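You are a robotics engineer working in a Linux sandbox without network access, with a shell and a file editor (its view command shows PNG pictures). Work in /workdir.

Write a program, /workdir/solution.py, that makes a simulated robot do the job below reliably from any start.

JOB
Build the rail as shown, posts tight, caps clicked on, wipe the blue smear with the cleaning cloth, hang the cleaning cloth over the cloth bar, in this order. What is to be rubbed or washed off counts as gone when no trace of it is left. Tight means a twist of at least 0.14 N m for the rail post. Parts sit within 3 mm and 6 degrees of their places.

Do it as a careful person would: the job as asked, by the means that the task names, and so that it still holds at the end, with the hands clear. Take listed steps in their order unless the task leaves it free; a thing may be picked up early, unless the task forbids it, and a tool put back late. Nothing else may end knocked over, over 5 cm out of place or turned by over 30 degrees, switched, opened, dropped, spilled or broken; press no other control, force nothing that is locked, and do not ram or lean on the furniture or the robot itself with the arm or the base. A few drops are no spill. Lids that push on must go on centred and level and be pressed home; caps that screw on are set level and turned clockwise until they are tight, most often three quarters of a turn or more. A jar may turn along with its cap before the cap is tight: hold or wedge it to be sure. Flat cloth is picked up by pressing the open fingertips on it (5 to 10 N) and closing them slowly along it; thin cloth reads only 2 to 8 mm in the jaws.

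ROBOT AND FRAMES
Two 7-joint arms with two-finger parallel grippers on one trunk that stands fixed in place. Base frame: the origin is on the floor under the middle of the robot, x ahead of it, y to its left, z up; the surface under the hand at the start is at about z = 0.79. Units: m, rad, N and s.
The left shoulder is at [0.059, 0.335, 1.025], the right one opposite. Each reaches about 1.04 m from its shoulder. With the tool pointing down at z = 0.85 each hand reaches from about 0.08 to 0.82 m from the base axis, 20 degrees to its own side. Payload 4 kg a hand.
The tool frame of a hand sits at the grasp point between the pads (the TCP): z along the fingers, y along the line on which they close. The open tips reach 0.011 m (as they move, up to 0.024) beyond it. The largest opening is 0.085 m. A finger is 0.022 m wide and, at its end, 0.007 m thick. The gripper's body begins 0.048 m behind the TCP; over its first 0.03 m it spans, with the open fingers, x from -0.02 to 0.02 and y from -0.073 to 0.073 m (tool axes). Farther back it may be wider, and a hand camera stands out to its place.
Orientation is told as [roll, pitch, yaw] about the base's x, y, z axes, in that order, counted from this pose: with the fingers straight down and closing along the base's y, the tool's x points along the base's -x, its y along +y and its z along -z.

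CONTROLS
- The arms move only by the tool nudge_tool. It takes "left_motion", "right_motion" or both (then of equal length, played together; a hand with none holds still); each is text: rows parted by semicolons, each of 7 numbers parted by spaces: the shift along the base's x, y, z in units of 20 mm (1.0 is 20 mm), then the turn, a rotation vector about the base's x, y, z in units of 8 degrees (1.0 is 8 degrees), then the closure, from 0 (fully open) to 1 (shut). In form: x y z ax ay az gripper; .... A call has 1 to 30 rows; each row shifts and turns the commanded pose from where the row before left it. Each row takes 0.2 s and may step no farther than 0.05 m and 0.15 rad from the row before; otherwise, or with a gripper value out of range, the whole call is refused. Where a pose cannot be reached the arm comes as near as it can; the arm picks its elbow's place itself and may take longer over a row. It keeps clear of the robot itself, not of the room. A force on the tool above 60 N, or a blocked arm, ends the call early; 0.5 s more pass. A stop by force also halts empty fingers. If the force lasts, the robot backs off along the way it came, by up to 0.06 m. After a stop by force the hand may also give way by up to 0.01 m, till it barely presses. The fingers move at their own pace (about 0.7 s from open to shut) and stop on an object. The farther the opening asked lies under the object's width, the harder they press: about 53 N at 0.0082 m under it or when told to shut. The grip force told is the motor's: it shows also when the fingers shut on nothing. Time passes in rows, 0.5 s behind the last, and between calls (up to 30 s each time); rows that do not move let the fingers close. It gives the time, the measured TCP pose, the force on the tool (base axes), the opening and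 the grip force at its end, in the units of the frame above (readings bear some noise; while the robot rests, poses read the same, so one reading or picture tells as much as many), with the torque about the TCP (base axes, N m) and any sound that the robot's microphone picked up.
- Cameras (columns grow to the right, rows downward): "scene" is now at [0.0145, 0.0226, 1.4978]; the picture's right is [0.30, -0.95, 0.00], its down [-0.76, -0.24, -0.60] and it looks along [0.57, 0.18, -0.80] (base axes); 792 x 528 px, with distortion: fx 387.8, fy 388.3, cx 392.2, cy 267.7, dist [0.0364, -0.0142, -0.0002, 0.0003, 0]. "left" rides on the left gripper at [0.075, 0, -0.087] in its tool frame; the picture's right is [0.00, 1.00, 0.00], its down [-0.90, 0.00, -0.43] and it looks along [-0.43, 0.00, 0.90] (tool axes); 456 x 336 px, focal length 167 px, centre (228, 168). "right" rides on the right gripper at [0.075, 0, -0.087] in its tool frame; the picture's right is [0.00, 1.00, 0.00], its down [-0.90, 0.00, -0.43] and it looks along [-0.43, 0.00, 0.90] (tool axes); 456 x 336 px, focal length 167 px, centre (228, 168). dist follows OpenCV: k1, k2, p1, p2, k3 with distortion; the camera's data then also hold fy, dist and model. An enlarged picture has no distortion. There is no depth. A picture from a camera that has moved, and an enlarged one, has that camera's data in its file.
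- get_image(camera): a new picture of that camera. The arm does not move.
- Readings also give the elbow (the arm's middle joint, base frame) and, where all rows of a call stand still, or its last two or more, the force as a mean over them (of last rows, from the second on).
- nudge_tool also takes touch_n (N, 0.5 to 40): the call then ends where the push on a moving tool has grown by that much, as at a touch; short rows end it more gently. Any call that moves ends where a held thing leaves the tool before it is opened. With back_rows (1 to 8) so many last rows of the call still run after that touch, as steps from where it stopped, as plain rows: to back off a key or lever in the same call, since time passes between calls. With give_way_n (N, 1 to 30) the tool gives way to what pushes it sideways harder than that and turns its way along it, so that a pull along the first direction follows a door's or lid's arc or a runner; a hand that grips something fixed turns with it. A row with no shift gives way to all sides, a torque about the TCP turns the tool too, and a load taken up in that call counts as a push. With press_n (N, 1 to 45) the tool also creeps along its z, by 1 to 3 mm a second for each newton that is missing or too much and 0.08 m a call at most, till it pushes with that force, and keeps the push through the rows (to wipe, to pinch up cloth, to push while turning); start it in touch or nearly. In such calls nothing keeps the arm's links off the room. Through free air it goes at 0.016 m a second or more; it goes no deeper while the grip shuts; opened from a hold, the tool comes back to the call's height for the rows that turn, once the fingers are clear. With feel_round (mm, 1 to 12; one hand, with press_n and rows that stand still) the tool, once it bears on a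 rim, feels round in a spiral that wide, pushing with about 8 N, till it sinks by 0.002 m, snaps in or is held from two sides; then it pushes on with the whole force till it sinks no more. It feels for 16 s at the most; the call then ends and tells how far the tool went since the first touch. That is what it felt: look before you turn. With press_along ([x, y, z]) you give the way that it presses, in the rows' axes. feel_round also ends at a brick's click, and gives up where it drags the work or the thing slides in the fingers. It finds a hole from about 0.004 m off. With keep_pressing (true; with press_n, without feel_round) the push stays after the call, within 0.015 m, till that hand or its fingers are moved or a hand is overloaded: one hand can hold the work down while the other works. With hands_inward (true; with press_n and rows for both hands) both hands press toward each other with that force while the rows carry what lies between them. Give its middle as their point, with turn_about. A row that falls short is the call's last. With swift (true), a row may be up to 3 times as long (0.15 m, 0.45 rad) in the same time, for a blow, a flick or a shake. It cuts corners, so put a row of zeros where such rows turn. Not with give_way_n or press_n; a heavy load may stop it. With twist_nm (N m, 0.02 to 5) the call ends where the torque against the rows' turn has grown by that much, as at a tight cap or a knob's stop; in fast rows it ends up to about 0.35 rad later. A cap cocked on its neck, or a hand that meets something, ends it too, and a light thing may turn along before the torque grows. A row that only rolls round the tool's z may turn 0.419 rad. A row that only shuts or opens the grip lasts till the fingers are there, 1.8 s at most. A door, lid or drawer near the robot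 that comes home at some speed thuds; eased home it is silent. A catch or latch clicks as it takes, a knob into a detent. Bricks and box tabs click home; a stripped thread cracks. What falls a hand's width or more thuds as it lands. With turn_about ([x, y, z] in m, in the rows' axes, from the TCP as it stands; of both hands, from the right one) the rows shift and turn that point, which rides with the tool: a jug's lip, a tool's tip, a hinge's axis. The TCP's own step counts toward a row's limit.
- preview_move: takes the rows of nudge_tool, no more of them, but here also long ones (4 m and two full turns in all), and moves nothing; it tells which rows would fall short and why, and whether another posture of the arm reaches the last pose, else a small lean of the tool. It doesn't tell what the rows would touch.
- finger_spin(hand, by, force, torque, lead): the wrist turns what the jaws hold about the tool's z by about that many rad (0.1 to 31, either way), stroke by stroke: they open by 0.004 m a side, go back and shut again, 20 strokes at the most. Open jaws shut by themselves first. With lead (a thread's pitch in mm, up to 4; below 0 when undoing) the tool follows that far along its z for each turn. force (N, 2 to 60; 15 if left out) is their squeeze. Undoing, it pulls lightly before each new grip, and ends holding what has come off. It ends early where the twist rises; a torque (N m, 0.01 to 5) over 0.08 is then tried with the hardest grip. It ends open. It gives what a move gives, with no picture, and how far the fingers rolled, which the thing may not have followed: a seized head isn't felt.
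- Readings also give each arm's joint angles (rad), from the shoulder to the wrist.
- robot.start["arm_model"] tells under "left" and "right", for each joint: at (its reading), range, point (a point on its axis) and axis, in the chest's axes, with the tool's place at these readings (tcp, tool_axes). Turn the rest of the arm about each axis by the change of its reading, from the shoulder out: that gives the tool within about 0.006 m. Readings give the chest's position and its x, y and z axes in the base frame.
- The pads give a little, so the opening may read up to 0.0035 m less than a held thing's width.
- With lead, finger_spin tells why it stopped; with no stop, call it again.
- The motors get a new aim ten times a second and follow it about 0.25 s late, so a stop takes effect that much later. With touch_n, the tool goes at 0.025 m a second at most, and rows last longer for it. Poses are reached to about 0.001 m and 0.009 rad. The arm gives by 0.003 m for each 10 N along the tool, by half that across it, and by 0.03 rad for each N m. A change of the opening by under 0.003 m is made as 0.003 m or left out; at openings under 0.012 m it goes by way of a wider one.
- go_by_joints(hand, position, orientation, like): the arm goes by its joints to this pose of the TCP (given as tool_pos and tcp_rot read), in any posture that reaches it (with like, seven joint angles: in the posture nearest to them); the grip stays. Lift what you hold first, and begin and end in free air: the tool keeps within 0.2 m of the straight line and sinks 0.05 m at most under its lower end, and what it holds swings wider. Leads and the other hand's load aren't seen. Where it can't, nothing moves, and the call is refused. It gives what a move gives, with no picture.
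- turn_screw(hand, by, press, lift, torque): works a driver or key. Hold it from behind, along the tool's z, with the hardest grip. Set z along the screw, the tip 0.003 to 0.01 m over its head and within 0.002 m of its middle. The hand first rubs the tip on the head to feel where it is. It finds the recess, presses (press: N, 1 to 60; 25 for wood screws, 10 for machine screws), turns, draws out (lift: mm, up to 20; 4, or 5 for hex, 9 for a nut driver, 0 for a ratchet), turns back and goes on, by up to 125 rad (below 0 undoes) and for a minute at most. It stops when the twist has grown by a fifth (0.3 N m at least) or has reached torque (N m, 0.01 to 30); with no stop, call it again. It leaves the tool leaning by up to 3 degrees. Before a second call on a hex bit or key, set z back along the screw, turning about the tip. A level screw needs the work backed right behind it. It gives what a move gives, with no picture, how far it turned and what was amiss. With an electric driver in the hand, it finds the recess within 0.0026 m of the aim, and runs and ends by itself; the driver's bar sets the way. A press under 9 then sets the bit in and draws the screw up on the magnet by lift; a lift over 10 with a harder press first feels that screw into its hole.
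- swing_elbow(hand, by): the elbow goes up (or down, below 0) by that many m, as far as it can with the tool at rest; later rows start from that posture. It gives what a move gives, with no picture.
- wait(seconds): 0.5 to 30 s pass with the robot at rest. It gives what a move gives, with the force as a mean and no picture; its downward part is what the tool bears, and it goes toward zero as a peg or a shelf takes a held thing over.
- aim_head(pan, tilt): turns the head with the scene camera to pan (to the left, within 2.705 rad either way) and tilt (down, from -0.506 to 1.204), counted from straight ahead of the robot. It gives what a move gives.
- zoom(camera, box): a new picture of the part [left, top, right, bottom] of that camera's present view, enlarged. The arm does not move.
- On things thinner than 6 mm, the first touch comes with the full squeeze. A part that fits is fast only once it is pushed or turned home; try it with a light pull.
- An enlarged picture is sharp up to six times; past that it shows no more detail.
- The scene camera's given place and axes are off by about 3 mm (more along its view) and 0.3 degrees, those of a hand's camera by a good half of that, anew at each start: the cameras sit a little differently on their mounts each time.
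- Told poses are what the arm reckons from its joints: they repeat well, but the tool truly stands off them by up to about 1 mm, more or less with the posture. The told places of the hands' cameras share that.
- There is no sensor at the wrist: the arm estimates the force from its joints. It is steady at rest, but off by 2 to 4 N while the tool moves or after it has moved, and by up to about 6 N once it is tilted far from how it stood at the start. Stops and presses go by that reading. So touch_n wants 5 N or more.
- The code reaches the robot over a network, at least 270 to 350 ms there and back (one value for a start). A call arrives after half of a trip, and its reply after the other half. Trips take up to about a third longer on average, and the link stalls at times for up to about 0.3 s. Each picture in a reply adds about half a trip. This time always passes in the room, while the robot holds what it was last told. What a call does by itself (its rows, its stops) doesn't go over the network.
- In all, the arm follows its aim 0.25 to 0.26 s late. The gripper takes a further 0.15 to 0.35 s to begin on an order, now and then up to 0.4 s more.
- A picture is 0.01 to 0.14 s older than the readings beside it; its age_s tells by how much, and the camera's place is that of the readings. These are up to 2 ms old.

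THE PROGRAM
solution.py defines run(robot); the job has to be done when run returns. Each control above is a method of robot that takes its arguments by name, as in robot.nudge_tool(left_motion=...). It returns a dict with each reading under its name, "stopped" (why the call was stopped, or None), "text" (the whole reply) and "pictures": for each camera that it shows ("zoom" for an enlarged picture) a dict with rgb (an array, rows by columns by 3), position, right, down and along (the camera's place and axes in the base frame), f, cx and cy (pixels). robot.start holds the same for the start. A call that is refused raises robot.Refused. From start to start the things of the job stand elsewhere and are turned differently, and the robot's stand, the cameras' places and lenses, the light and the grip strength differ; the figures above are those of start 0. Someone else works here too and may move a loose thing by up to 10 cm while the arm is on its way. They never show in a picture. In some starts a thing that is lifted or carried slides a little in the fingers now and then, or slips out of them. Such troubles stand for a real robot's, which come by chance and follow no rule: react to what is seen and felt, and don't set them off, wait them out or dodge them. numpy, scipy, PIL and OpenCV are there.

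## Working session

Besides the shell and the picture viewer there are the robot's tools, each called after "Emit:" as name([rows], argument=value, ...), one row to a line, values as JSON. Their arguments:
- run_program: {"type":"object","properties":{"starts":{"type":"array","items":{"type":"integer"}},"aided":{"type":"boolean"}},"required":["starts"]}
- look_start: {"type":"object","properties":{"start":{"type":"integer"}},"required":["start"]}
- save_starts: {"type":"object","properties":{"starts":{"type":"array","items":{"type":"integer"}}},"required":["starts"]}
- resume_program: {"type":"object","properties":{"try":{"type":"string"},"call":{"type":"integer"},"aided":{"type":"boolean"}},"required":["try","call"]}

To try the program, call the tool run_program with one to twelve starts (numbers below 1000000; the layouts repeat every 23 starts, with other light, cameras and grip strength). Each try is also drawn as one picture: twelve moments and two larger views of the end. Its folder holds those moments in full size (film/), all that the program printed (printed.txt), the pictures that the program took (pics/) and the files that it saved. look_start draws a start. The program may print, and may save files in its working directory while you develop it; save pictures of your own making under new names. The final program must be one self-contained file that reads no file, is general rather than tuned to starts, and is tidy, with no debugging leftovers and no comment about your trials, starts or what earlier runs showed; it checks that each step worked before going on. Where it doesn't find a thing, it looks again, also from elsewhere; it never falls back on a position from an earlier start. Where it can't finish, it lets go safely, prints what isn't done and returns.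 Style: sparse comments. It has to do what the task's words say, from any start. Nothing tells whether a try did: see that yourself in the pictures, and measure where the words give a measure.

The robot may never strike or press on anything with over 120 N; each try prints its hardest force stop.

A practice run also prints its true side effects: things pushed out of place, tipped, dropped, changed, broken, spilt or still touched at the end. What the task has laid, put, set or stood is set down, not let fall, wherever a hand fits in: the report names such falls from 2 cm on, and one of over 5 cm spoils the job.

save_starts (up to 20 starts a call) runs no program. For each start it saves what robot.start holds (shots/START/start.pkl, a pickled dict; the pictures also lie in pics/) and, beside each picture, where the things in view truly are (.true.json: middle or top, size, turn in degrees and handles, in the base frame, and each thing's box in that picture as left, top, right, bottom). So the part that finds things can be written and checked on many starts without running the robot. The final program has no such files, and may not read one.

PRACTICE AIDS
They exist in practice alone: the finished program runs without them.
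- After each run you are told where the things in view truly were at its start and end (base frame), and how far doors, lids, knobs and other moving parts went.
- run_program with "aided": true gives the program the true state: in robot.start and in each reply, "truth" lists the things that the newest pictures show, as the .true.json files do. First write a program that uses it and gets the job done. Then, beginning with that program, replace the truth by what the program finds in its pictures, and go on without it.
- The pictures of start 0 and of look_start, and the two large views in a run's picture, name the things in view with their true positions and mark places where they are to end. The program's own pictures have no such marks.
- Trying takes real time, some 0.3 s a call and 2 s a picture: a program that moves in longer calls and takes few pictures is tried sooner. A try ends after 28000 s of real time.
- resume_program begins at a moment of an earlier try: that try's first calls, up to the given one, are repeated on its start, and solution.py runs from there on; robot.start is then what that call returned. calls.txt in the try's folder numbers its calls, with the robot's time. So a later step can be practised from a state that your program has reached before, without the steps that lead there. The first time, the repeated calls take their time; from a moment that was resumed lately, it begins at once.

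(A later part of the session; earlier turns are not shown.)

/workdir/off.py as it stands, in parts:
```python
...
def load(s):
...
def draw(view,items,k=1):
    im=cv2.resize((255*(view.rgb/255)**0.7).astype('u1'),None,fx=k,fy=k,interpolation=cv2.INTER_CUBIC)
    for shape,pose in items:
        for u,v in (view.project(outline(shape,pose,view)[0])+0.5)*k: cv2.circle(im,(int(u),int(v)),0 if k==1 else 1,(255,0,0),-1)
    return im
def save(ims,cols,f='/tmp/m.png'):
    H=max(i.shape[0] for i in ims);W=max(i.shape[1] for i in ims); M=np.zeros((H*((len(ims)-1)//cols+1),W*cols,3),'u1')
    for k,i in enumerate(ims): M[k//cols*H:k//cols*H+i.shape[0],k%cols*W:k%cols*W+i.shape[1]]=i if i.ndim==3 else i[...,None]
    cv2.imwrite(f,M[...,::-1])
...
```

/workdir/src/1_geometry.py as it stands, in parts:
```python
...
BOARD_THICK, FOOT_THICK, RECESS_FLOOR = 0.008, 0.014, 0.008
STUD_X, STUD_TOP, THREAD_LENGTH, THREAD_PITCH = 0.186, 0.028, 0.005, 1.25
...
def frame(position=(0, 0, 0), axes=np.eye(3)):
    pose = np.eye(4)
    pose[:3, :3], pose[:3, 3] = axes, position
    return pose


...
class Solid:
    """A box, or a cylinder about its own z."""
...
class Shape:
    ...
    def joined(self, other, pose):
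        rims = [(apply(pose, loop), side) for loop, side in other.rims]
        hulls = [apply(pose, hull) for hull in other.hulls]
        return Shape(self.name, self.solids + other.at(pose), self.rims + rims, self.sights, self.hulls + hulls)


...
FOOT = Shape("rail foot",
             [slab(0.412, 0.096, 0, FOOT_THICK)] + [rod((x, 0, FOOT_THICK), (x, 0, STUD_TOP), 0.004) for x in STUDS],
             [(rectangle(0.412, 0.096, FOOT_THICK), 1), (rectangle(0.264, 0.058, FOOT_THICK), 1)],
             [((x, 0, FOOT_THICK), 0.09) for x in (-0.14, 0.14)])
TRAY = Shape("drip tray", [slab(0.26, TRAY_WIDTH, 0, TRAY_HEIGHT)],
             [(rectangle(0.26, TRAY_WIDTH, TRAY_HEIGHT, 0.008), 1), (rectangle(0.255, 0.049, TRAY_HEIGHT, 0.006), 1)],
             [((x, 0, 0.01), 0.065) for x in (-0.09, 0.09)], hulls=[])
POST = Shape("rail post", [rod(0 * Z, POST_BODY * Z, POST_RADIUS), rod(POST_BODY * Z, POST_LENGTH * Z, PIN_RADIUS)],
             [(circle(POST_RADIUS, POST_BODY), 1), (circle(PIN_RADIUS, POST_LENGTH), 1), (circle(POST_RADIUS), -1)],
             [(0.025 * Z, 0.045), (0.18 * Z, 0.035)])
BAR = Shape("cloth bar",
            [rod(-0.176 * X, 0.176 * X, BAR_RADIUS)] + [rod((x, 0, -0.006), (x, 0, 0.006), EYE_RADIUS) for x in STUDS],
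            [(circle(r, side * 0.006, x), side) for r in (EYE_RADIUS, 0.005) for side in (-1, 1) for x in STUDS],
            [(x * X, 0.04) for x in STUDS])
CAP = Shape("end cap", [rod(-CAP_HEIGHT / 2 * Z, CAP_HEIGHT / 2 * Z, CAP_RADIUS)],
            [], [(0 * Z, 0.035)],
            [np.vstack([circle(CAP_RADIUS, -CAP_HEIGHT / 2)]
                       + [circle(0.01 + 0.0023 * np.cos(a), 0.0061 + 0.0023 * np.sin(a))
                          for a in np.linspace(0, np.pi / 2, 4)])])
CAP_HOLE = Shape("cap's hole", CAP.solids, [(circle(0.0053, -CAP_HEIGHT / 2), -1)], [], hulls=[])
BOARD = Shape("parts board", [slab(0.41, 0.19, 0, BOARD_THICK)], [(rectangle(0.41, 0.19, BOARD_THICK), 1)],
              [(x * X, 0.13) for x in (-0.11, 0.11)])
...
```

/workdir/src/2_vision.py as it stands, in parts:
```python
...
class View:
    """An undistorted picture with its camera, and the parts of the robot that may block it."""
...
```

```bash
cd /workdir; wc -l src/*; grep -v "~ nudge" runs/015_start4/log.txt | cut -c1-170 | sed 's/\[[0-9]* /[/' | grep -v "misfit$\|misfit 0\|let_go\|park"
```

```text
  252 src/1_geometry.py
  172 src/2_vision.py
  132 src/3_search.py
  183 src/4_robot.py
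  183 src/5_planning.py
  250 src/6_place.py
  195 src/7_build.py
   27 src/9_main.py
 1394 total
[11s] ~ go_by r (419.3 -317.7 1129.9 yaw 2.9 tilt 179.9) F[-0.2  0.4 -1. ] w0.0850 g0.1 q[-0.   0.1 -0.1  1.5  0.   1.6  0. ] {'hand': 'right', 'position': [0.419, -0.3
[24s] ~ go_by l (419.0 318.2 1129.9 yaw -2.5 tilt 179.9) F[-0.2 -1.8 -0.8] w0.0850 g0.0 q[ 0.   0.1 -0.   1.5  0.   1.6  0. ] {'hand': 'left', 'position': [0.419, 0.318
[26s] survey
[26s]  fit#0 find_flat rail foot v2 (458.7 49.0 790.0 yaw -92.8 tilt 0.0) d=[0.3 0.5 0. ] q=0.64
[26s]  fit#1 find_flat parts board v2 (450.4 513.1 790.0 yaw -89.6 tilt 0.0) d=[ 0.3  1.1 -0. ] q=0.58
[56s]  fit_camera [[rail foot (458.7 49.0 790.0 yaw -92.8 tilt 0.0)]] [0.002 0.002 0.002 0.004 0.004 0.004]
[56s]   -> [[(453.9 46.9 790.0 yaw -93.1 tilt 0.0)] 0.8145] cpu 0.3
[85s]  fit_camera [[rail foot (453.9 46.9 790.0 yaw -93.1 tilt 0.0)]] [0.002 0.002 0.002 0.004 0.004 0.004]
[85s]   -> [[(454.3 47.1 790.0 yaw -93.0 tilt 0.0)] 0.7950] cpu 0.3
[89s]  fit#2 survey parts board v2 (448.6 511.0 790.0 yaw -89.9 tilt 0.0) d=[-1.8 -2.1 -0. ] q=0.64
[89s]  fit_camera [[rail foot (454.3 47.1 790.0 yaw -93.0 tilt 0.0)] [parts board (448.6 511.0 790.0 yaw -89.9 tilt 0.0)]] [. . . .] [0.004 0.004 0.004 0.008 0.008 0.0
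[89s]   -> [[(454.3 47.0 790.0 yaw -93.1 tilt 0.0) (448.6 511.1 790.0 yaw -89.9 tilt 0.0)] 0.6903] cpu 0.3
[89s] candidates drip tray [. . . .]
[89s]  -> [(440.9 413.9 795.1 yaw -93.0 tilt 0.2) q=0.53 (432.4 -174.8 798.3 yaw -179.7 tilt 0.1) q=0.29] cpu 1.2
[89s] candidates cloth bar [. . . .]
[89s]  -> [(373.4 509.4 814.4 yaw -89.7 tilt 0.6) q=0.30 (504.3 462.0 813.6 yaw -132.4 tilt 0.2) q=0.26 (386.4 510.3 803.2 yaw -93.2 tilt 0.5) q=0.34 (397.0 139.6 811.
[89s] candidates end cap [. . . .]
[89s]  -> [(508.1 626.2 805.3 yaw 0.0 tilt 0.4) q=0.95 (331.9 564.7 802.2 yaw 0.0 tilt 0.9) q=0.67 (679.6 38.0 802.7 yaw 0.1 tilt 5.9) q=0.45] cpu 0.6
[89s] candidates end cap [. . . .]
[89s]  -> [(331.9 564.7 802.2 yaw 0.0 tilt 0.9) q=0.67 (679.6 38.0 802.7 yaw 0.1 tilt 5.9) q=0.45] cpu 0.6
[89s] SETBACK it took too many tries
[89s] locate drip tray
[89s]  inspect drip tray (440.9 413.9 795.1 yaw -93.0 tilt 0.2)
[106s]   fit#3 recognise drip tray v6 (441.6 415.7 794.3 yaw -93.0 tilt 0.3) d=[ 0.7  1.8 -0.8] q=0.34
[106s]   -> False cpu 0.5
[109s]  candidates drip tray [. . . .]
[109s]   -> [(441.4 414.0 795.0 yaw -93.0 tilt 0.5) q=0.50 (432.3 -174.8 798.3 yaw -179.8 tilt 0.1) q=0.30 (754.9 705.8 798.4 yaw -88.8 tilt 0.5) q=0.25] cpu 1.1
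[109s]  inspect drip tray (441.4 414.0 795.0 yaw -93.0 tilt 0.5)
[118s]   fit#4 recognise drip tray v6 (441.6 413.9 794.2 yaw -93.0 tilt 0.2) d=[ 0.3 -0.1 -0.8] q=0.26
[118s]   -> False cpu 0.5
[118s]  inspect drip tray (432.3 -174.8 798.3 yaw -179.8 tilt 0.1)
[126s]   fit#5 recognise drip tray v6 (436.1 -177.7 787.1 yaw -179.7 tilt 7.8) d=[  3.8  -3.  -11.3] q=0.25
[126s]   -> False cpu 0.4
[126s]  inspect drip tray (754.9 705.8 798.4 yaw -88.8 tilt 0.5)
[142s]   fit#6 recognise drip tray v6 (756.4 710.1 799.3 yaw -90.0 tilt 2.2) d=[1.5 4.3 0.9] q=0.18
[142s]   -> False cpu 0.4
[147s]  candidates drip tray [. . . .]
[147s]   -> [(440.7 413.8 795.5 yaw -93.0 tilt 0.1) q=0.53 (432.5 -173.4 797.9 yaw 179.9 tilt 0.2) q=0.31 (353.8 -131.0 800.3 yaw -0.8 tilt 0.1) q=0.26] cpu 1.3
[147s]  inspect drip tray (353.8 -131.0 800.3 yaw -0.8 tilt 0.1)
[157s]   fit#7 recognise drip tray v6 (355.6 -130.7 800.4 yaw -1.0 tilt 2.2) d=[1.8 0.3 0.1] q=0.20
[157s]   -> False cpu 0.4
[161s]  candidates drip tray [. . . .]
[161s]   -> [(439.3 413.6 797.7 yaw -92.6 tilt 0.4) q=0.54 (438.5 397.9 797.7 yaw -92.4 tilt 0.8) q=0.26 (433.7 273.6 795.7 yaw -1.0 tilt 0.4) q=0.32] cpu 1.2
[161s]  inspect drip tray (438.5 397.9 797.7 yaw -92.4 tilt 0.8)
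[172s]   fit#8 recognise drip tray v6 (439.2 399.9 797.3 yaw -93.1 tilt 0.5) d=[ 0.7  2.  -0.4] q=0.10
[172s]   -> False cpu 0.5
[172s]  inspect drip tray (433.7 273.6 795.7 yaw -1.0 tilt 0.4)
[181s]   fit#9 recognise drip tray v6 (433.9 276.9 788.6 yaw -0.8 tilt 1.8) d=[ 0.2  3.2 -7.1] q=0.21
[181s]   -> False cpu 0.5
[186s]  candidates drip tray [. . . .]
[186s]   -> [(441.2 415.1 795.2 yaw -93.1 tilt 0.3) q=0.60 (432.5 -173.9 797.9 yaw 179.7 tilt 0.2) q=0.30 (432.9 274.0 797.1 yaw 179.7 tilt 0.3) q=0.30] cpu 1.2
[186s]  SETBACK the drip tray is not to be found
[186s] recover
[190s] locate drip tray
[192s]  candidates drip tray [. . . .]
[192s]   -> [(441.3 414.0 795.2 yaw -93.0 tilt 0.5) q=0.48 (432.5 -173.6 797.8 yaw 179.8 tilt 0.2) q=0.30 (431.0 272.9 799.6 yaw 179.7 tilt 0.2) q=0.29] cpu 1.2
[192s]  inspect drip tray (441.3 414.0 795.2 yaw -93.0 tilt 0.5)
[201s]   fit#10 recognise drip tray v6 (439.9 414.0 797.2 yaw -93.0 tilt 0.4) d=[-1.4 -0.   2. ] q=0.49
[201s]   -> True cpu 0.5
[201s] pick drip tray
[201s]  plan_grip left drip tray (439.9 414.0 797.2 yaw -93.0 tilt 0.4)
[201s]   -> [2.7291 (436.6 349.8 825.0 yaw -93.0 tilt 162.8)] cpu 0.5
[207s]  fit#11 pick drip tray v4 (439.8 414.3 797.3 yaw -92.9 tilt 0.4) d=[-0.1  0.3  0.1] q=0.53
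[218s] insert drip tray
[223s]  fit#12 track_rail rail foot v1 (454.3 47.0 790.0 yaw -93.1 tilt 0.0) d=[ 0.  -0.1  0. ] q=0.80
[223s]  fit#13 measure_hold drip tray v4 (453.5 47.3 825.7 yaw -93.2 tilt 0.5) d=[-0.2 -0.2 -0. ] q=0.67
[223s]   -> [(451.0 -17.7 836.9 yaw -92.7 tilt 162.5) [[-0.0006  0.0002  0.0162] [-0.0011  0.0003  0.0173]]] cpu 0.0
[227s]  fit#14 track_rail rail foot v1 (454.5 47.3 790.0 yaw -93.1 tilt 0.0) d=[0.2 0.3 0. ] q=0.78
[227s]  fit#15 measure_hold drip tray v4 (453.8 46.9 808.5 yaw -93.1 tilt 0.4) d=[ 0.2 -0.4  0.5] q=0.60
[227s]   -> [(451.1 -17.1 836.1 yaw -92.7 tilt 162.3) [[-0.0006 -0.0004 -0.0008] [-0.0008 -0.0004 -0.0002]]] cpu 0.0
[242s]  ! stopped in row 15 (left hand): the force on the tool changed by as much as was asked; the commanded pose now lies on the row's line, as far along as t
[242s]  fit#16 track_rail rail foot v1 (454.4 47.4 790.0 yaw -93.1 tilt 0.0) d=[-0.1  0.1  0. ] q=0.76
[242s]  fit#17 measure_hold drip tray v4 (454.4 47.5 799.3 yaw -93.0 tilt 0.2) d=[-0.2  0.4 -0.7] q=0.59
[242s]   -> [(451.1 -17.4 825.8 yaw -92.7 tilt 162.3) [[-0.0002  0.0001  0.0017] [ 0.0002  0.0001  0.0008]]] cpu 0.0
[248s] SETBACK it took too many tries
[248s] locate rail post
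[248s]  inspect rail post (509.4 373.6 798.0 yaw -89.6 tilt 0.0)
[255s]   fit#18 recognise rail post v6 (507.2 371.2 787.5 yaw -89.6 tilt 0.5) d=[ -2.3  -2.4 -10.5] q=0.32
[255s]   -> False cpu 0.4
[258s]  candidates rail post [. . . .]
[258s]   -> [(507.7 371.4 797.5 yaw 0.0 tilt 0.2) q=0.56 (527.9 385.6 794.2 yaw -0.0 tilt 1.3) q=0.26 (481.6 -147.6 808.2 yaw 1.6 tilt 90.1) q=0.25] cpu 3.4
[258s]  inspect rail post (507.7 371.4 797.5 yaw 0.0 tilt 0.2)
[270s]   fit#19 recognise rail post v6 (507.1 371.1 797.8 yaw 0.0 tilt 0.0) d=[-0.6 -0.3  0.3] q=0.57
[270s]   -> True cpu 0.4
[270s] pick rail post
[270s]  plan_grip left rail post (507.1 371.1 797.8 yaw 0.0 tilt 0.0)
[270s]   -> [0.2476 (504.4 371.1 971.2 yaw 0.0 tilt 168.5)] cpu 0.7
[277s]  fit#20 pick rail post v2 (507.1 370.7 797.8 yaw 0.0 tilt 0.0) d=[ 0.  -0.5 -0. ] q=0.64
[289s] insert rail post
[294s]  fit#21 track_rail rail foot v1 (453.9 47.5 790.0 yaw -93.0 tilt 0.0) d=[-0.6  0.1  0. ] q=0.70
[294s]  fit#22 measure_hold rail post v4 (444.0 -139.4 840.1 yaw -48.1 tilt 0.5) d=[-0.7 -0.5  0.5] q=0.63
[294s]   -> [(442.3 -136.2 996.1 yaw -48.0 tilt 168.4) [[-0.     -0.0011  0.0171]]] cpu 0.0
[298s]  fit#23 track_rail rail foot v1 (453.7 47.5 790.0 yaw -93.0 tilt 0.0) d=[-0.2  0.   0. ] q=0.70
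[298s]  fit#24 measure_hold rail post v4 (443.8 -138.2 823.2 yaw -48.0 tilt 0.0) d=[ 0.1 -0.4  0.1] q=0.63
[298s]   -> [(441.9 -135.8 996.0 yaw -48.0 tilt 168.4) [[-0.0001  0.      0.0002]]] cpu 0.0
[307s]  ! stopped in row 19 (left hand): the force on the tool changed by as much as was asked; the commanded pose now lies on the row's line, as far along as t
[307s]  fit#25 track_rail rail foot v1 (453.6 47.3 790.0 yaw -93.1 tilt 0.0) d=[-0.1 -0.2  0. ] q=0.70
[307s]  fit#26 measure_hold rail post v4 (443.7 -138.9 809.7 yaw -48.0 tilt 0.2) d=[0.1 0.6 0.3] q=0.58
[307s]   -> [(441.2 -136.0 981.7 yaw -48.0 tilt 168.2) [[ 0.0002 -0.0005  0.0007]]] cpu 0.0
[313s] tighten rail post
[325s]  height_over_seat rail post
[325s]   fit#27 track_rail rail foot v1 (453.3 46.8 790.0 yaw -93.1 tilt 0.0) d=[-0.3 -0.5  0. ] q=0.67
[325s]   fit#28 height_over_seat rail post v4 (443.2 -138.8 808.6 yaw 0.0 tilt 0.2) d=[-0.1  0.1 -1.1] q=0.63
[325s]   -> 0.0046 cpu 0.3
[397s]  ~ finge r (443.7 -139.5 978.1 yaw -133.5 tilt 179.3) F[-1.3  3.3 -1. ] w0.0375 g0.0 q[ 0.7  0.4  0.3  1.7 -0.1  1.2 -2.7] {'hand': 'right', 'by': 31, 'force':
[397s]  ! fingers rolled: 15.359
[397s]  ! strokes: 6
[455s]  ~ finge r (443.2 -139.2 977.3 yaw -99.7 tilt 178.7) F[-1.1  1.2 -0.7] w0.0375 g0.1 q[ 1.1  0.5  0.9  1.7 -0.4  1.2 -1.8] {'hand': 'right', 'by': 31, 'force': 
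[455s]  ! fingers rolled: 9.355
[455s]  ! strokes: 5
[455s]  ! stopped: the twist at the wrist rose to the torque asked for
[462s]  height_over_seat rail post
[462s]   fit#29 track_rail rail foot v1 (452.6 47.0 790.0 yaw -93.2 tilt 0.0) d=[-0.7  0.1 -0. ] q=0.76
[462s]   fit#30 height_over_seat rail post v4 (442.5 -138.6 804.4 yaw -0.0 tilt 0.1) d=[ 0.1  0.1 -4.2] q=0.58
[462s]   -> 0.0004 cpu 0.3
[462s] SETBACK it took too many tries
[462s] locate rail post
[462s]  inspect rail post (508.9 443.6 798.0 yaw -89.6 tilt 0.0)
[477s]   fit#31 recognise rail post v6 (507.6 441.9 797.7 yaw -89.6 tilt 0.3) d=[-1.4 -1.7 -0.3] q=0.53
[477s]   -> True cpu 0.4
[477s] pick rail post
[477s]  plan_grip left rail post (507.6 441.9 797.7 yaw -89.6 tilt 0.3)
[477s]   -> [0.0275 (507.3 441.3 971.3 yaw 15.0 tilt 180.0)] cpu 0.4
[481s]  fit#32 pick rail post v2 (507.6 440.9 797.6 yaw -89.6 tilt 0.3) d=[ 0.1 -1.1 -0.1] q=0.65
[493s] insert rail post
[496s]  fit#33 track_rail rail foot v1 (453.9 46.8 790.0 yaw -93.2 tilt 0.0) d=[ 1.3 -0.2  0. ] q=0.67
[496s]  fit#34 measure_hold rail post v4 (462.2 231.4 839.3 yaw -122.9 tilt 0.5) d=[-1.1 -0.2  0.3] q=0.68
[496s]   -> [(466.0 231.7 996.7 yaw -18.4 tilt 179.6) [[-0.0022 -0.0011  0.0163]]] cpu 0.0
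[500s]  fit#35 track_rail rail foot v1 (453.8 46.7 790.0 yaw -93.2 tilt 0.0) d=[-0.1 -0.1  0. ] q=0.69
[500s]  fit#36 measure_hold rail post v4 (464.8 232.9 823.2 yaw -123.0 tilt 0.0) d=[-0.1  0.2 -0.5] q=0.73
[500s]   -> [(465.4 231.7 997.3 yaw -18.4 tilt 179.7) [[0.0005 0.0005 0.0002]]] cpu 0.0
[512s]  ! stopped in row 19 (left hand): the force on the tool changed by as much as was asked; the commanded pose now lies on the row's line, as far along as t
[512s]  fit#37 track_rail rail foot v1 (454.0 46.8 790.0 yaw -93.3 tilt 0.0) d=[0.2 0.1 0. ] q=0.74
[512s]  fit#38 measure_hold rail post v4 (464.7 232.5 809.1 yaw -123.0 tilt 0.2) d=[0.6 0.1 0.8] q=0.71
[512s]   -> [(465.7 231.9 982.4 yaw -18.4 tilt 179.7) [[0.0001 0.     0.0001]]] cpu 0.0
[518s] tighten rail post
[520s]  height_over_seat rail post
[520s]   fit#39 track_rail rail foot v1 (453.8 46.9 790.0 yaw -93.3 tilt 0.0) d=[-0.1  0.1  0. ] q=0.65
[520s]   fit#40 height_over_seat rail post v4 (464.8 232.7 808.8 yaw -0.0 tilt 0.1) d=[ 0.2  0.  -0.3] q=0.73
[520s]   -> 0.0048 cpu 0.3
[594s]  ~ finge l (464.3 232.6 977.6 yaw 126.2 tilt 179.3) F[-1.1 -0.9 -1.8] w0.0375 g0.0 q[-0.6  0.8 -1.5  1.7  0.8  1.4  3.1] {'hand': 'left', 'by': 31, 'force': 20
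[594s]  ! fingers rolled: 16.406
[594s]  ! strokes: 6
[648s]  ~ finge l (464.5 231.8 976.4 yaw -138.2 tilt 179.2) F[-0.8 -0.7 -2.2] w0.0375 g0.0 q[-0.4  0.5 -1.   1.7  0.4  1.2  1.8] {'hand': 'left', 'by': 31, 'force': 2
[648s]  ! fingers rolled: 8.308
[648s]  ! strokes: 5
[648s]  ! stopped: the twist at the wrist rose to the torque asked for
[656s]  height_over_seat rail post
[656s]   fit#41 track_rail rail foot v1 (453.4 47.1 790.0 yaw -93.3 tilt 0.0) d=[-0.5  0.2  0. ] q=0.64
[656s]   fit#42 height_over_seat rail post v4 (464.1 232.8 803.9 yaw -0.0 tilt 0.0) d=[ 0.1 -0.1 -4.9] q=0.73
[656s]   -> -0.0001 cpu 0.3
[656s] SETBACK it took too many tries
[656s] locate cloth bar
[656s]  inspect cloth bar (373.4 509.4 814.4 yaw -89.7 tilt 0.6)
[665s]   fit#43 recognise cloth bar v6 (378.6 510.8 814.4 yaw -90.0 tilt 2.2) d=[5.2 1.4 0. ] q=0.48
[665s]   -> True cpu 0.4
[665s] pick cloth bar
[665s]  plan_grip left cloth bar (378.6 510.8 814.4 yaw -90.0 tilt 2.2)
[665s]   -> [0.6280 (378.6 510.8 826.4 yaw -90.0 tilt 180.0)] cpu 0.1
[672s]  fit#44 pick cloth bar v3 (378.5 510.9 814.4 yaw -89.8 tilt 2.2) d=[-0.1  0.1 -0. ] q=0.63
[684s] insert cloth bar
[690s]  fit#45 track_rail rail foot v1 (453.2 47.2 790.0 yaw -93.3 tilt 0.0) d=[-0.2  0.   0. ] q=0.57
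[690s]  fit_camera [[rail foot (453.2 47.2 790.0 yaw -93.3 tilt 0.0)]] [. . . .] [0.001 0.001 0.001 0.002 0.002 0.002]
[690s]   -> [[(453.2 47.2 790.0 yaw -93.3 tilt 0.0)] 0.6426] cpu 0.2
[690s]  fit#46 measure_hold cloth bar v3 (453.3 46.5 1034.7 yaw -92.9 tilt 2.4) d=[-0.9 -0.4 -0.6] q=0.76
[690s]   -> [(454.2 47.6 1030.7 yaw -93.4 tilt 179.7) [[-0.0008 -0.0006  0.0159] [ 0.0016 -0.0007  0.0175]]] cpu 0.0
[695s]  fit#47 track_rail rail foot v1 (452.8 47.2 790.0 yaw -93.2 tilt 0.0) d=[-0.4  0.  -0. ] q=0.54
[695s]  fit_camera [[rail foot (452.8 47.2 790.0 yaw -93.2 tilt 0.0)]] [. . . .] [0.001 0.001 0.001 0.002 0.002 0.002]
[695s]   -> [[(452.8 47.2 790.0 yaw -93.2 tilt 0.0)] 0.6311] cpu 0.2
[695s]  fit#48 measure_hold cloth bar v3 (452.7 46.9 1018.3 yaw -93.3 tilt 0.1) d=[-0.3 -0.1  0.5] q=0.81
[695s]   -> [(454.2 47.8 1030.3 yaw -93.4 tilt 179.4) [[ 0.0002 -0.0002  0.0007] [-0.0003 -0.0002 -0.0001]]] cpu 0.0
[709s]  ! stopped in row 30 (left hand): the force on the tool changed by as much as was asked; the commanded pose now lies on the row's line, as far along as t
[709s]  fit#49 track_rail rail foot v1 (453.0 47.2 790.0 yaw -93.2 tilt 0.0) d=[ 0.2 -0.  -0. ] q=0.58
[709s]  fit_camera [[rail foot (453.0 47.2 790.0 yaw -93.2 tilt 0.0)]] [. . . .] [0.001 0.001 0.001 0.002 0.002 0.002]
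[709s]   -> [[(453.0 47.2 790.0 yaw -93.2 tilt 0.0)] 0.5920] cpu 0.2
[709s]  fit#50 measure_hold cloth bar v3 (453.1 47.2 990.2 yaw -93.3 tilt 0.3) d=[0.1 0.2 0. ] q=0.74
[709s]   -> [(454.2 47.5 1002.3 yaw -93.4 tilt 179.6) [[ 0.0005  0.      0.0007] [-0.0002  0.0001 -0.0003]]] cpu 0.0
[716s] SETBACK it took too many tries
[716s] locate end cap
[716s]  inspect end cap (508.1 626.2 805.3 yaw 0.0 tilt 0.4)
[724s]   fit#51 recognise end cap v3 (508.2 624.8 807.2 yaw -0.0 tilt 0.3) q=0.85
[724s]   -> True cpu 0.8
[724s] pick end cap
[724s]  plan_grip left end cap (508.2 624.8 807.2 yaw 0.0 tilt 0.0)
[724s]   -> [0.5160 (505.1 623.0 825.0 yaw 30.0 tilt 168.5)] cpu 0.6
[730s]  fit#52 pick end cap v1 (508.0 624.5 807.2 yaw 0.0 tilt 0.0) d=[-0.2 -0.3  0. ] q=0.77
[738s] insert end cap
[748s]  fit#53 track_rail rail foot v2 (453.1 47.7 790.0 yaw -93.2 tilt 0.0) d=[0.1 0.5 0. ] q=0.65
[748s]  fit#54 measure_hold end cap v1 (443.3 -138.0 1037.4 yaw -78.2 tilt 0.1) d=[0.1 0.1 0. ] q=0.83
[748s]   -> [(440.4 -135.5 1038.8 yaw -48.2 tilt 168.5) [[0.0005 0.     0.017 ]]] cpu 0.0
[751s]  fit#55 track_rail rail foot v2 (453.2 47.7 790.0 yaw -93.2 tilt 0.0) d=[0.1 0.  0. ] q=0.64
[751s]  fit#56 measure_hold end cap v1 (443.4 -137.9 1019.6 yaw -78.1 tilt 0.5) d=[-0.1  0.2  0.5] q=0.92
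[751s]   -> [(440.6 -135.8 1038.4 yaw -48.2 tilt 168.9) [[ 0.0006  0.0001 -0.0008]]] cpu 0.0
[764s]  ! stopped in row 18 (left hand): the force on the tool changed by as much as was asked; the commanded pose now lies on the row's line, as far along as t
[764s]  fit#57 track_rail rail foot v2 (453.1 47.6 790.0 yaw -93.2 tilt 0.0) d=[-0.1 -0.1  0. ] q=0.67
[764s]  fit#58 measure_hold end cap v1 (443.7 -138.7 1007.1 yaw -78.2 tilt 0.1) d=[ 0.1 -0.3 -0.2] q=0.95
[764s]   -> [(440.5 -135.6 1024.6 yaw -48.3 tilt 169.0) [[ 0.0009 -0.0006  0.0007]]] cpu 0.0
[768s] click end cap
[780s]  height_over_seat end cap
[780s]   fit#59 track_rail rail foot v1 (452.8 47.1 790.0 yaw -93.1 tilt 0.0) d=[-0.3 -0.5 -0. ] q=0.70
[780s]   fit#60 height_over_seat end cap v2 (443.0 -138.7 1006.1 yaw -0.0 tilt 0.0) d=[ 0.5 -0.  -1. ] q=0.71
[780s]   -> 0.0017 cpu 0.2
[788s]  ! stopped in row 7 (right hand): the force on the tool changed by as much as was asked; the commanded pose now lies on the row's line, as far along as t
[791s]  ! heard: snap
[794s]  height_over_seat end cap
[794s]   fit#61 track_rail rail foot v1 (452.8 46.9 790.0 yaw -93.2 tilt 0.0) d=[ 0.  -0.2  0. ] q=0.70
[794s]   fit#62 height_over_seat end cap v2 (442.7 -138.7 1004.6 yaw 0.0 tilt 0.1) d=[ 0.2  0.1 -1.5] q=0.79
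[794s]   -> 0.0002 cpu 0.2
[794s] SETBACK it took too many tries
[794s] locate end cap
[794s]  inspect end cap (331.9 564.7 802.2 yaw 0.0 tilt 0.9)
[808s]   fit#63 recognise end cap v3 (333.2 568.3 797.9 yaw 0.4 tilt 5.8) q=0.59
[808s]   -> True cpu 0.9
[808s] pick end cap
[808s]  plan_grip left end cap (333.2 568.3 797.9 yaw 0.0 tilt 0.0)
[808s]   -> [1.7436 (333.2 568.3 816.0 yaw 0.0 tilt 180.0)] cpu 0.3
[813s]  fit#64 pick end cap v1 (333.7 567.2 798.0 yaw 0.0 tilt 0.0) d=[ 0.5 -1.1  0.1] q=0.81
[821s] insert end cap
[826s]  fit#65 track_rail rail foot v2 (453.4 46.9 790.0 yaw -93.3 tilt 0.0) d=[ 0.6 -0.   0. ] q=0.65
[826s]  fit#66 measure_hold end cap v1 (464.3 231.6 1036.9 yaw -48.0 tilt 0.1) d=[0.1 0.1 0.7] q=0.82
[826s]   -> [(463.9 232.7 1038.7 yaw -48.1 tilt 179.9) [[ 0.0001 -0.001   0.0165]]] cpu 0.0
[829s]  fit#67 track_rail rail foot v2 (453.4 46.9 790.0 yaw -93.3 tilt 0.0) d=[-0.  0.  0.] q=0.74
[829s]  fit#68 measure_hold end cap v1 (464.2 232.8 1020.7 yaw -47.9 tilt 0.3) d=[ 0.3 -0.4  0.4] q=0.78
[829s]   -> [(463.6 233.1 1038.3 yaw -48.0 tilt 179.7) [[0.0001 0.0001 0.0003]]] cpu 0.0
[836s]  ! stopped in row 18 (left hand): the force on the tool changed by as much as was asked; the commanded pose now lies on the row's line, as far along as t
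[836s]  fit#69 track_rail rail foot v2 (453.3 47.1 790.0 yaw -93.3 tilt 0.0) d=[-0.1  0.1  0. ] q=0.77
[836s]  fit#70 measure_hold end cap v1 (464.3 232.3 1006.9 yaw -47.9 tilt 0.3) d=[-0.  -0.1  0.4] q=0.85
[836s]   -> [(463.5 233.2 1024.0 yaw -48.0 tilt 179.7) [[ 0.0004 -0.0005  0.0005]]] cpu 0.0
[840s] click end cap
[844s]  height_over_seat end cap
[844s]   fit#71 track_rail rail foot v1 (453.5 46.9 790.0 yaw -93.2 tilt 0.0) d=[ 0.2 -0.2  0. ] q=0.66
[844s]   fit#72 height_over_seat end cap v2 (463.6 232.4 1005.8 yaw 0.0 tilt 0.1) d=[-0.3 -0.2 -1.1] q=0.79
[844s]   -> 0.0014 cpu 0.2
[854s]  ! stopped in row 7 (left hand): the force on the tool changed by as much as was asked; the commanded pose now lies on the row's line, as far along as th
[857s]  ! heard: snap
[860s]  height_over_seat end cap
[860s]   fit#73 track_rail rail foot v1 (453.6 47.1 790.0 yaw -93.2 tilt 0.0) d=[0.1 0.2 0. ] q=0.66
[860s]   fit#74 height_over_seat end cap v2 (464.0 232.7 1004.7 yaw 0.0 tilt 0.1) d=[-0.  -0.1 -1.1] q=0.78
[860s]   -> 0.0003 cpu 0.2
[863s] FINISHED
```

View /workdir/runs/015_start4/film.png

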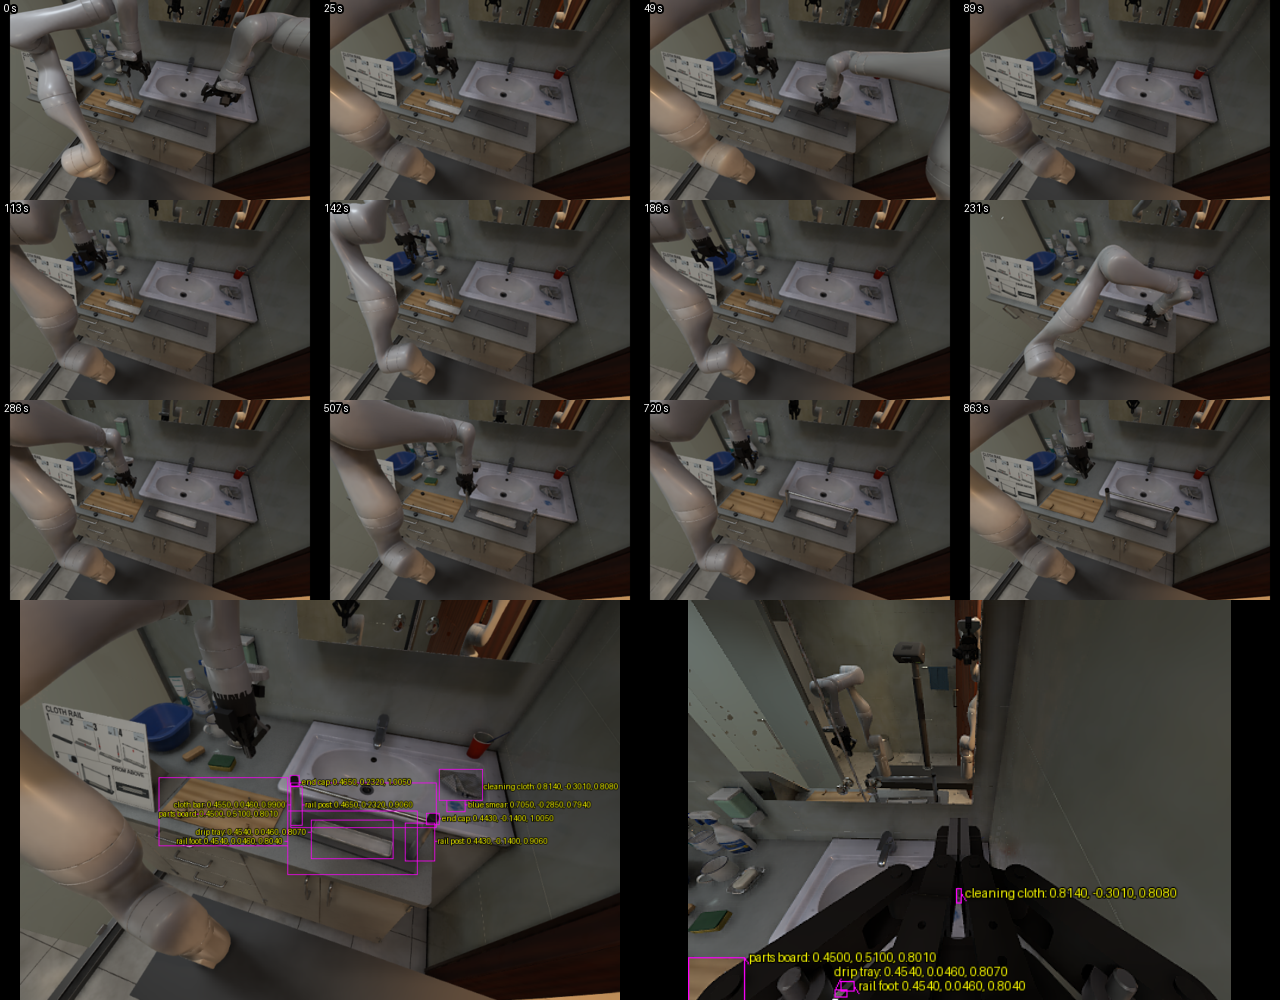

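```bash
cd /workdir && cat >> off.py <<'E'
def fits(run,who=None,name=None,idx=None):
    VS,FS=pickle.load(open(f'/workdir/runs/{run}/fits.pkl','rb'))
    for i,f in enumerate(FS):
        if (who and f['who'] not in who) or (name and f['shape'] not in name) or (idx is not None and i not in idx): continue
        vs=[]
        for n,cor in f['views']:
            png,told,ff,c,bl=VS[n]
            vs.append(View(dict(rgb=cv2.imdecode(png,1),position=told[:3,3],right=told[:3,0],down=told[:3,1],along=told[:3,2],f=ff[0],fy=ff[1],cx=c[0]+.5,cy=c[1]+.5),cor,[Solid(*b) for b in bl]))
        g=dict(f,i=i,run=run,views=vs,blockers=[Solid(*b) for b in f['blockers']])
        S={s.name:s for s in (FOOT,TRAY,POST,BAR,CAP,BOARD,CAP_HOLE)}[f['shape']]
        if S is FOOT:
            for x in (STUD_X,-STUD_X)[:(f['nsolids']-3)//2]: S=S.joined(POST,frame((x,0,FOOT_THICK)))
        g['S']=S; yield g
def show(f,pose=None,S=None):
    return [cv2.resize(draw(v,[(S or f['S'],f['out'] if pose is None else pose)],2 if v.rgb.shape[1]<500 else 1.15),(456,336),interpolation=cv2.INTER_AREA) for v in f['views']]
E
cat > t3.py <<'E'
from off import *
ims=[]
for f in fits('015_start4',idx=(10,13,43)): ims+=show(f)
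save(ims,4)
E
python3 t3.py; grep "fit#\|SETB" runs/015_start0/log.txt | grep "recog\|pick\|SETB" | grep -v "too many" | cut -c1-150
```

```text
[68 112s]   fit#3 recognise drip tray v6 (393.8 509.5 797.5 yaw -90.0 tilt 0.5) d=[-1.1 -0.7  2.2] q=0.52
[74 120s]  fit#4 pick drip tray v4 (394.1 510.0 797.2 yaw -90.1 tilt 0.5) d=[ 0.2  0.5 -0.3] q=0.55
[118 180s]   fit#11 recognise rail post v6 (457.7 369.8 791.6 yaw -89.9 tilt 0.3) d=[ 0.3  2.8 -6.4] q=0.31
[131 196s]   fit#12 recognise rail post v6 (448.4 466.1 799.6 yaw 0.0 tilt 0.8) d=[1.2 0.7 1.8] q=0.24
[139 203s]   fit#13 recognise rail post v6 (458.2 369.7 797.6 yaw -0.0 tilt 0.0) d=[-0.2 -0.1  0.3] q=0.57
[143 208s]  fit#14 pick rail post v2 (457.7 369.7 797.5 yaw -0.0 tilt 0.0) d=[-0.4  0.  -0. ] q=0.62
[204 415s]   fit#25 recognise rail post v6 (458.2 439.8 797.9 yaw -89.9 tilt 0.1) d=[ 0.9  2.8 -0.1] q=0.65
[207 418s]  fit#26 pick rail post v2 (458.1 439.9 797.8 yaw -89.9 tilt 0.1) d=[-0.1  0.1 -0.1] q=0.59
[261 601s]   fit#37 recognise cloth bar v6 (330.2 509.7 813.7 yaw -90.0 tilt 0.4) d=[-1.6 -3.6 12.3] q=0.58
[266 607s]  fit#38 pick cloth bar v3 (330.1 509.8 813.8 yaw -90.0 tilt 0.4) d=[-0.1  0.1  0.1] q=0.46
[304 663s]   fit#45 recognise end cap v3 (482.2 482.4 806.9 yaw -0.0 tilt 0.7) q=0.71
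[307 670s]  fit#46 pick end cap v1 (482.2 482.8 806.9 yaw -0.0 tilt 0.0) d=[-0.   0.5  0. ] q=0.84
[354 749s]   fit#57 recognise end cap v3 (286.8 538.0 799.8 yaw 0.3 tilt 10.3) q=0.71
[356 754s]  fit#58 pick end cap v1 (286.8 538.4 799.8 yaw 0.3 tilt 10.3) d=[-0.   0.4 -0. ] q=0.60
[370 781s]   fit#59 recognise end cap v3 (398.9 560.8 807.0 yaw -0.0 tilt 0.5) q=0.81
[372 786s]  fit#60 pick end cap v1 (399.2 561.3 807.1 yaw 0.0 tilt 0.0) d=[0.3 0.5 0. ] q=0.89
```

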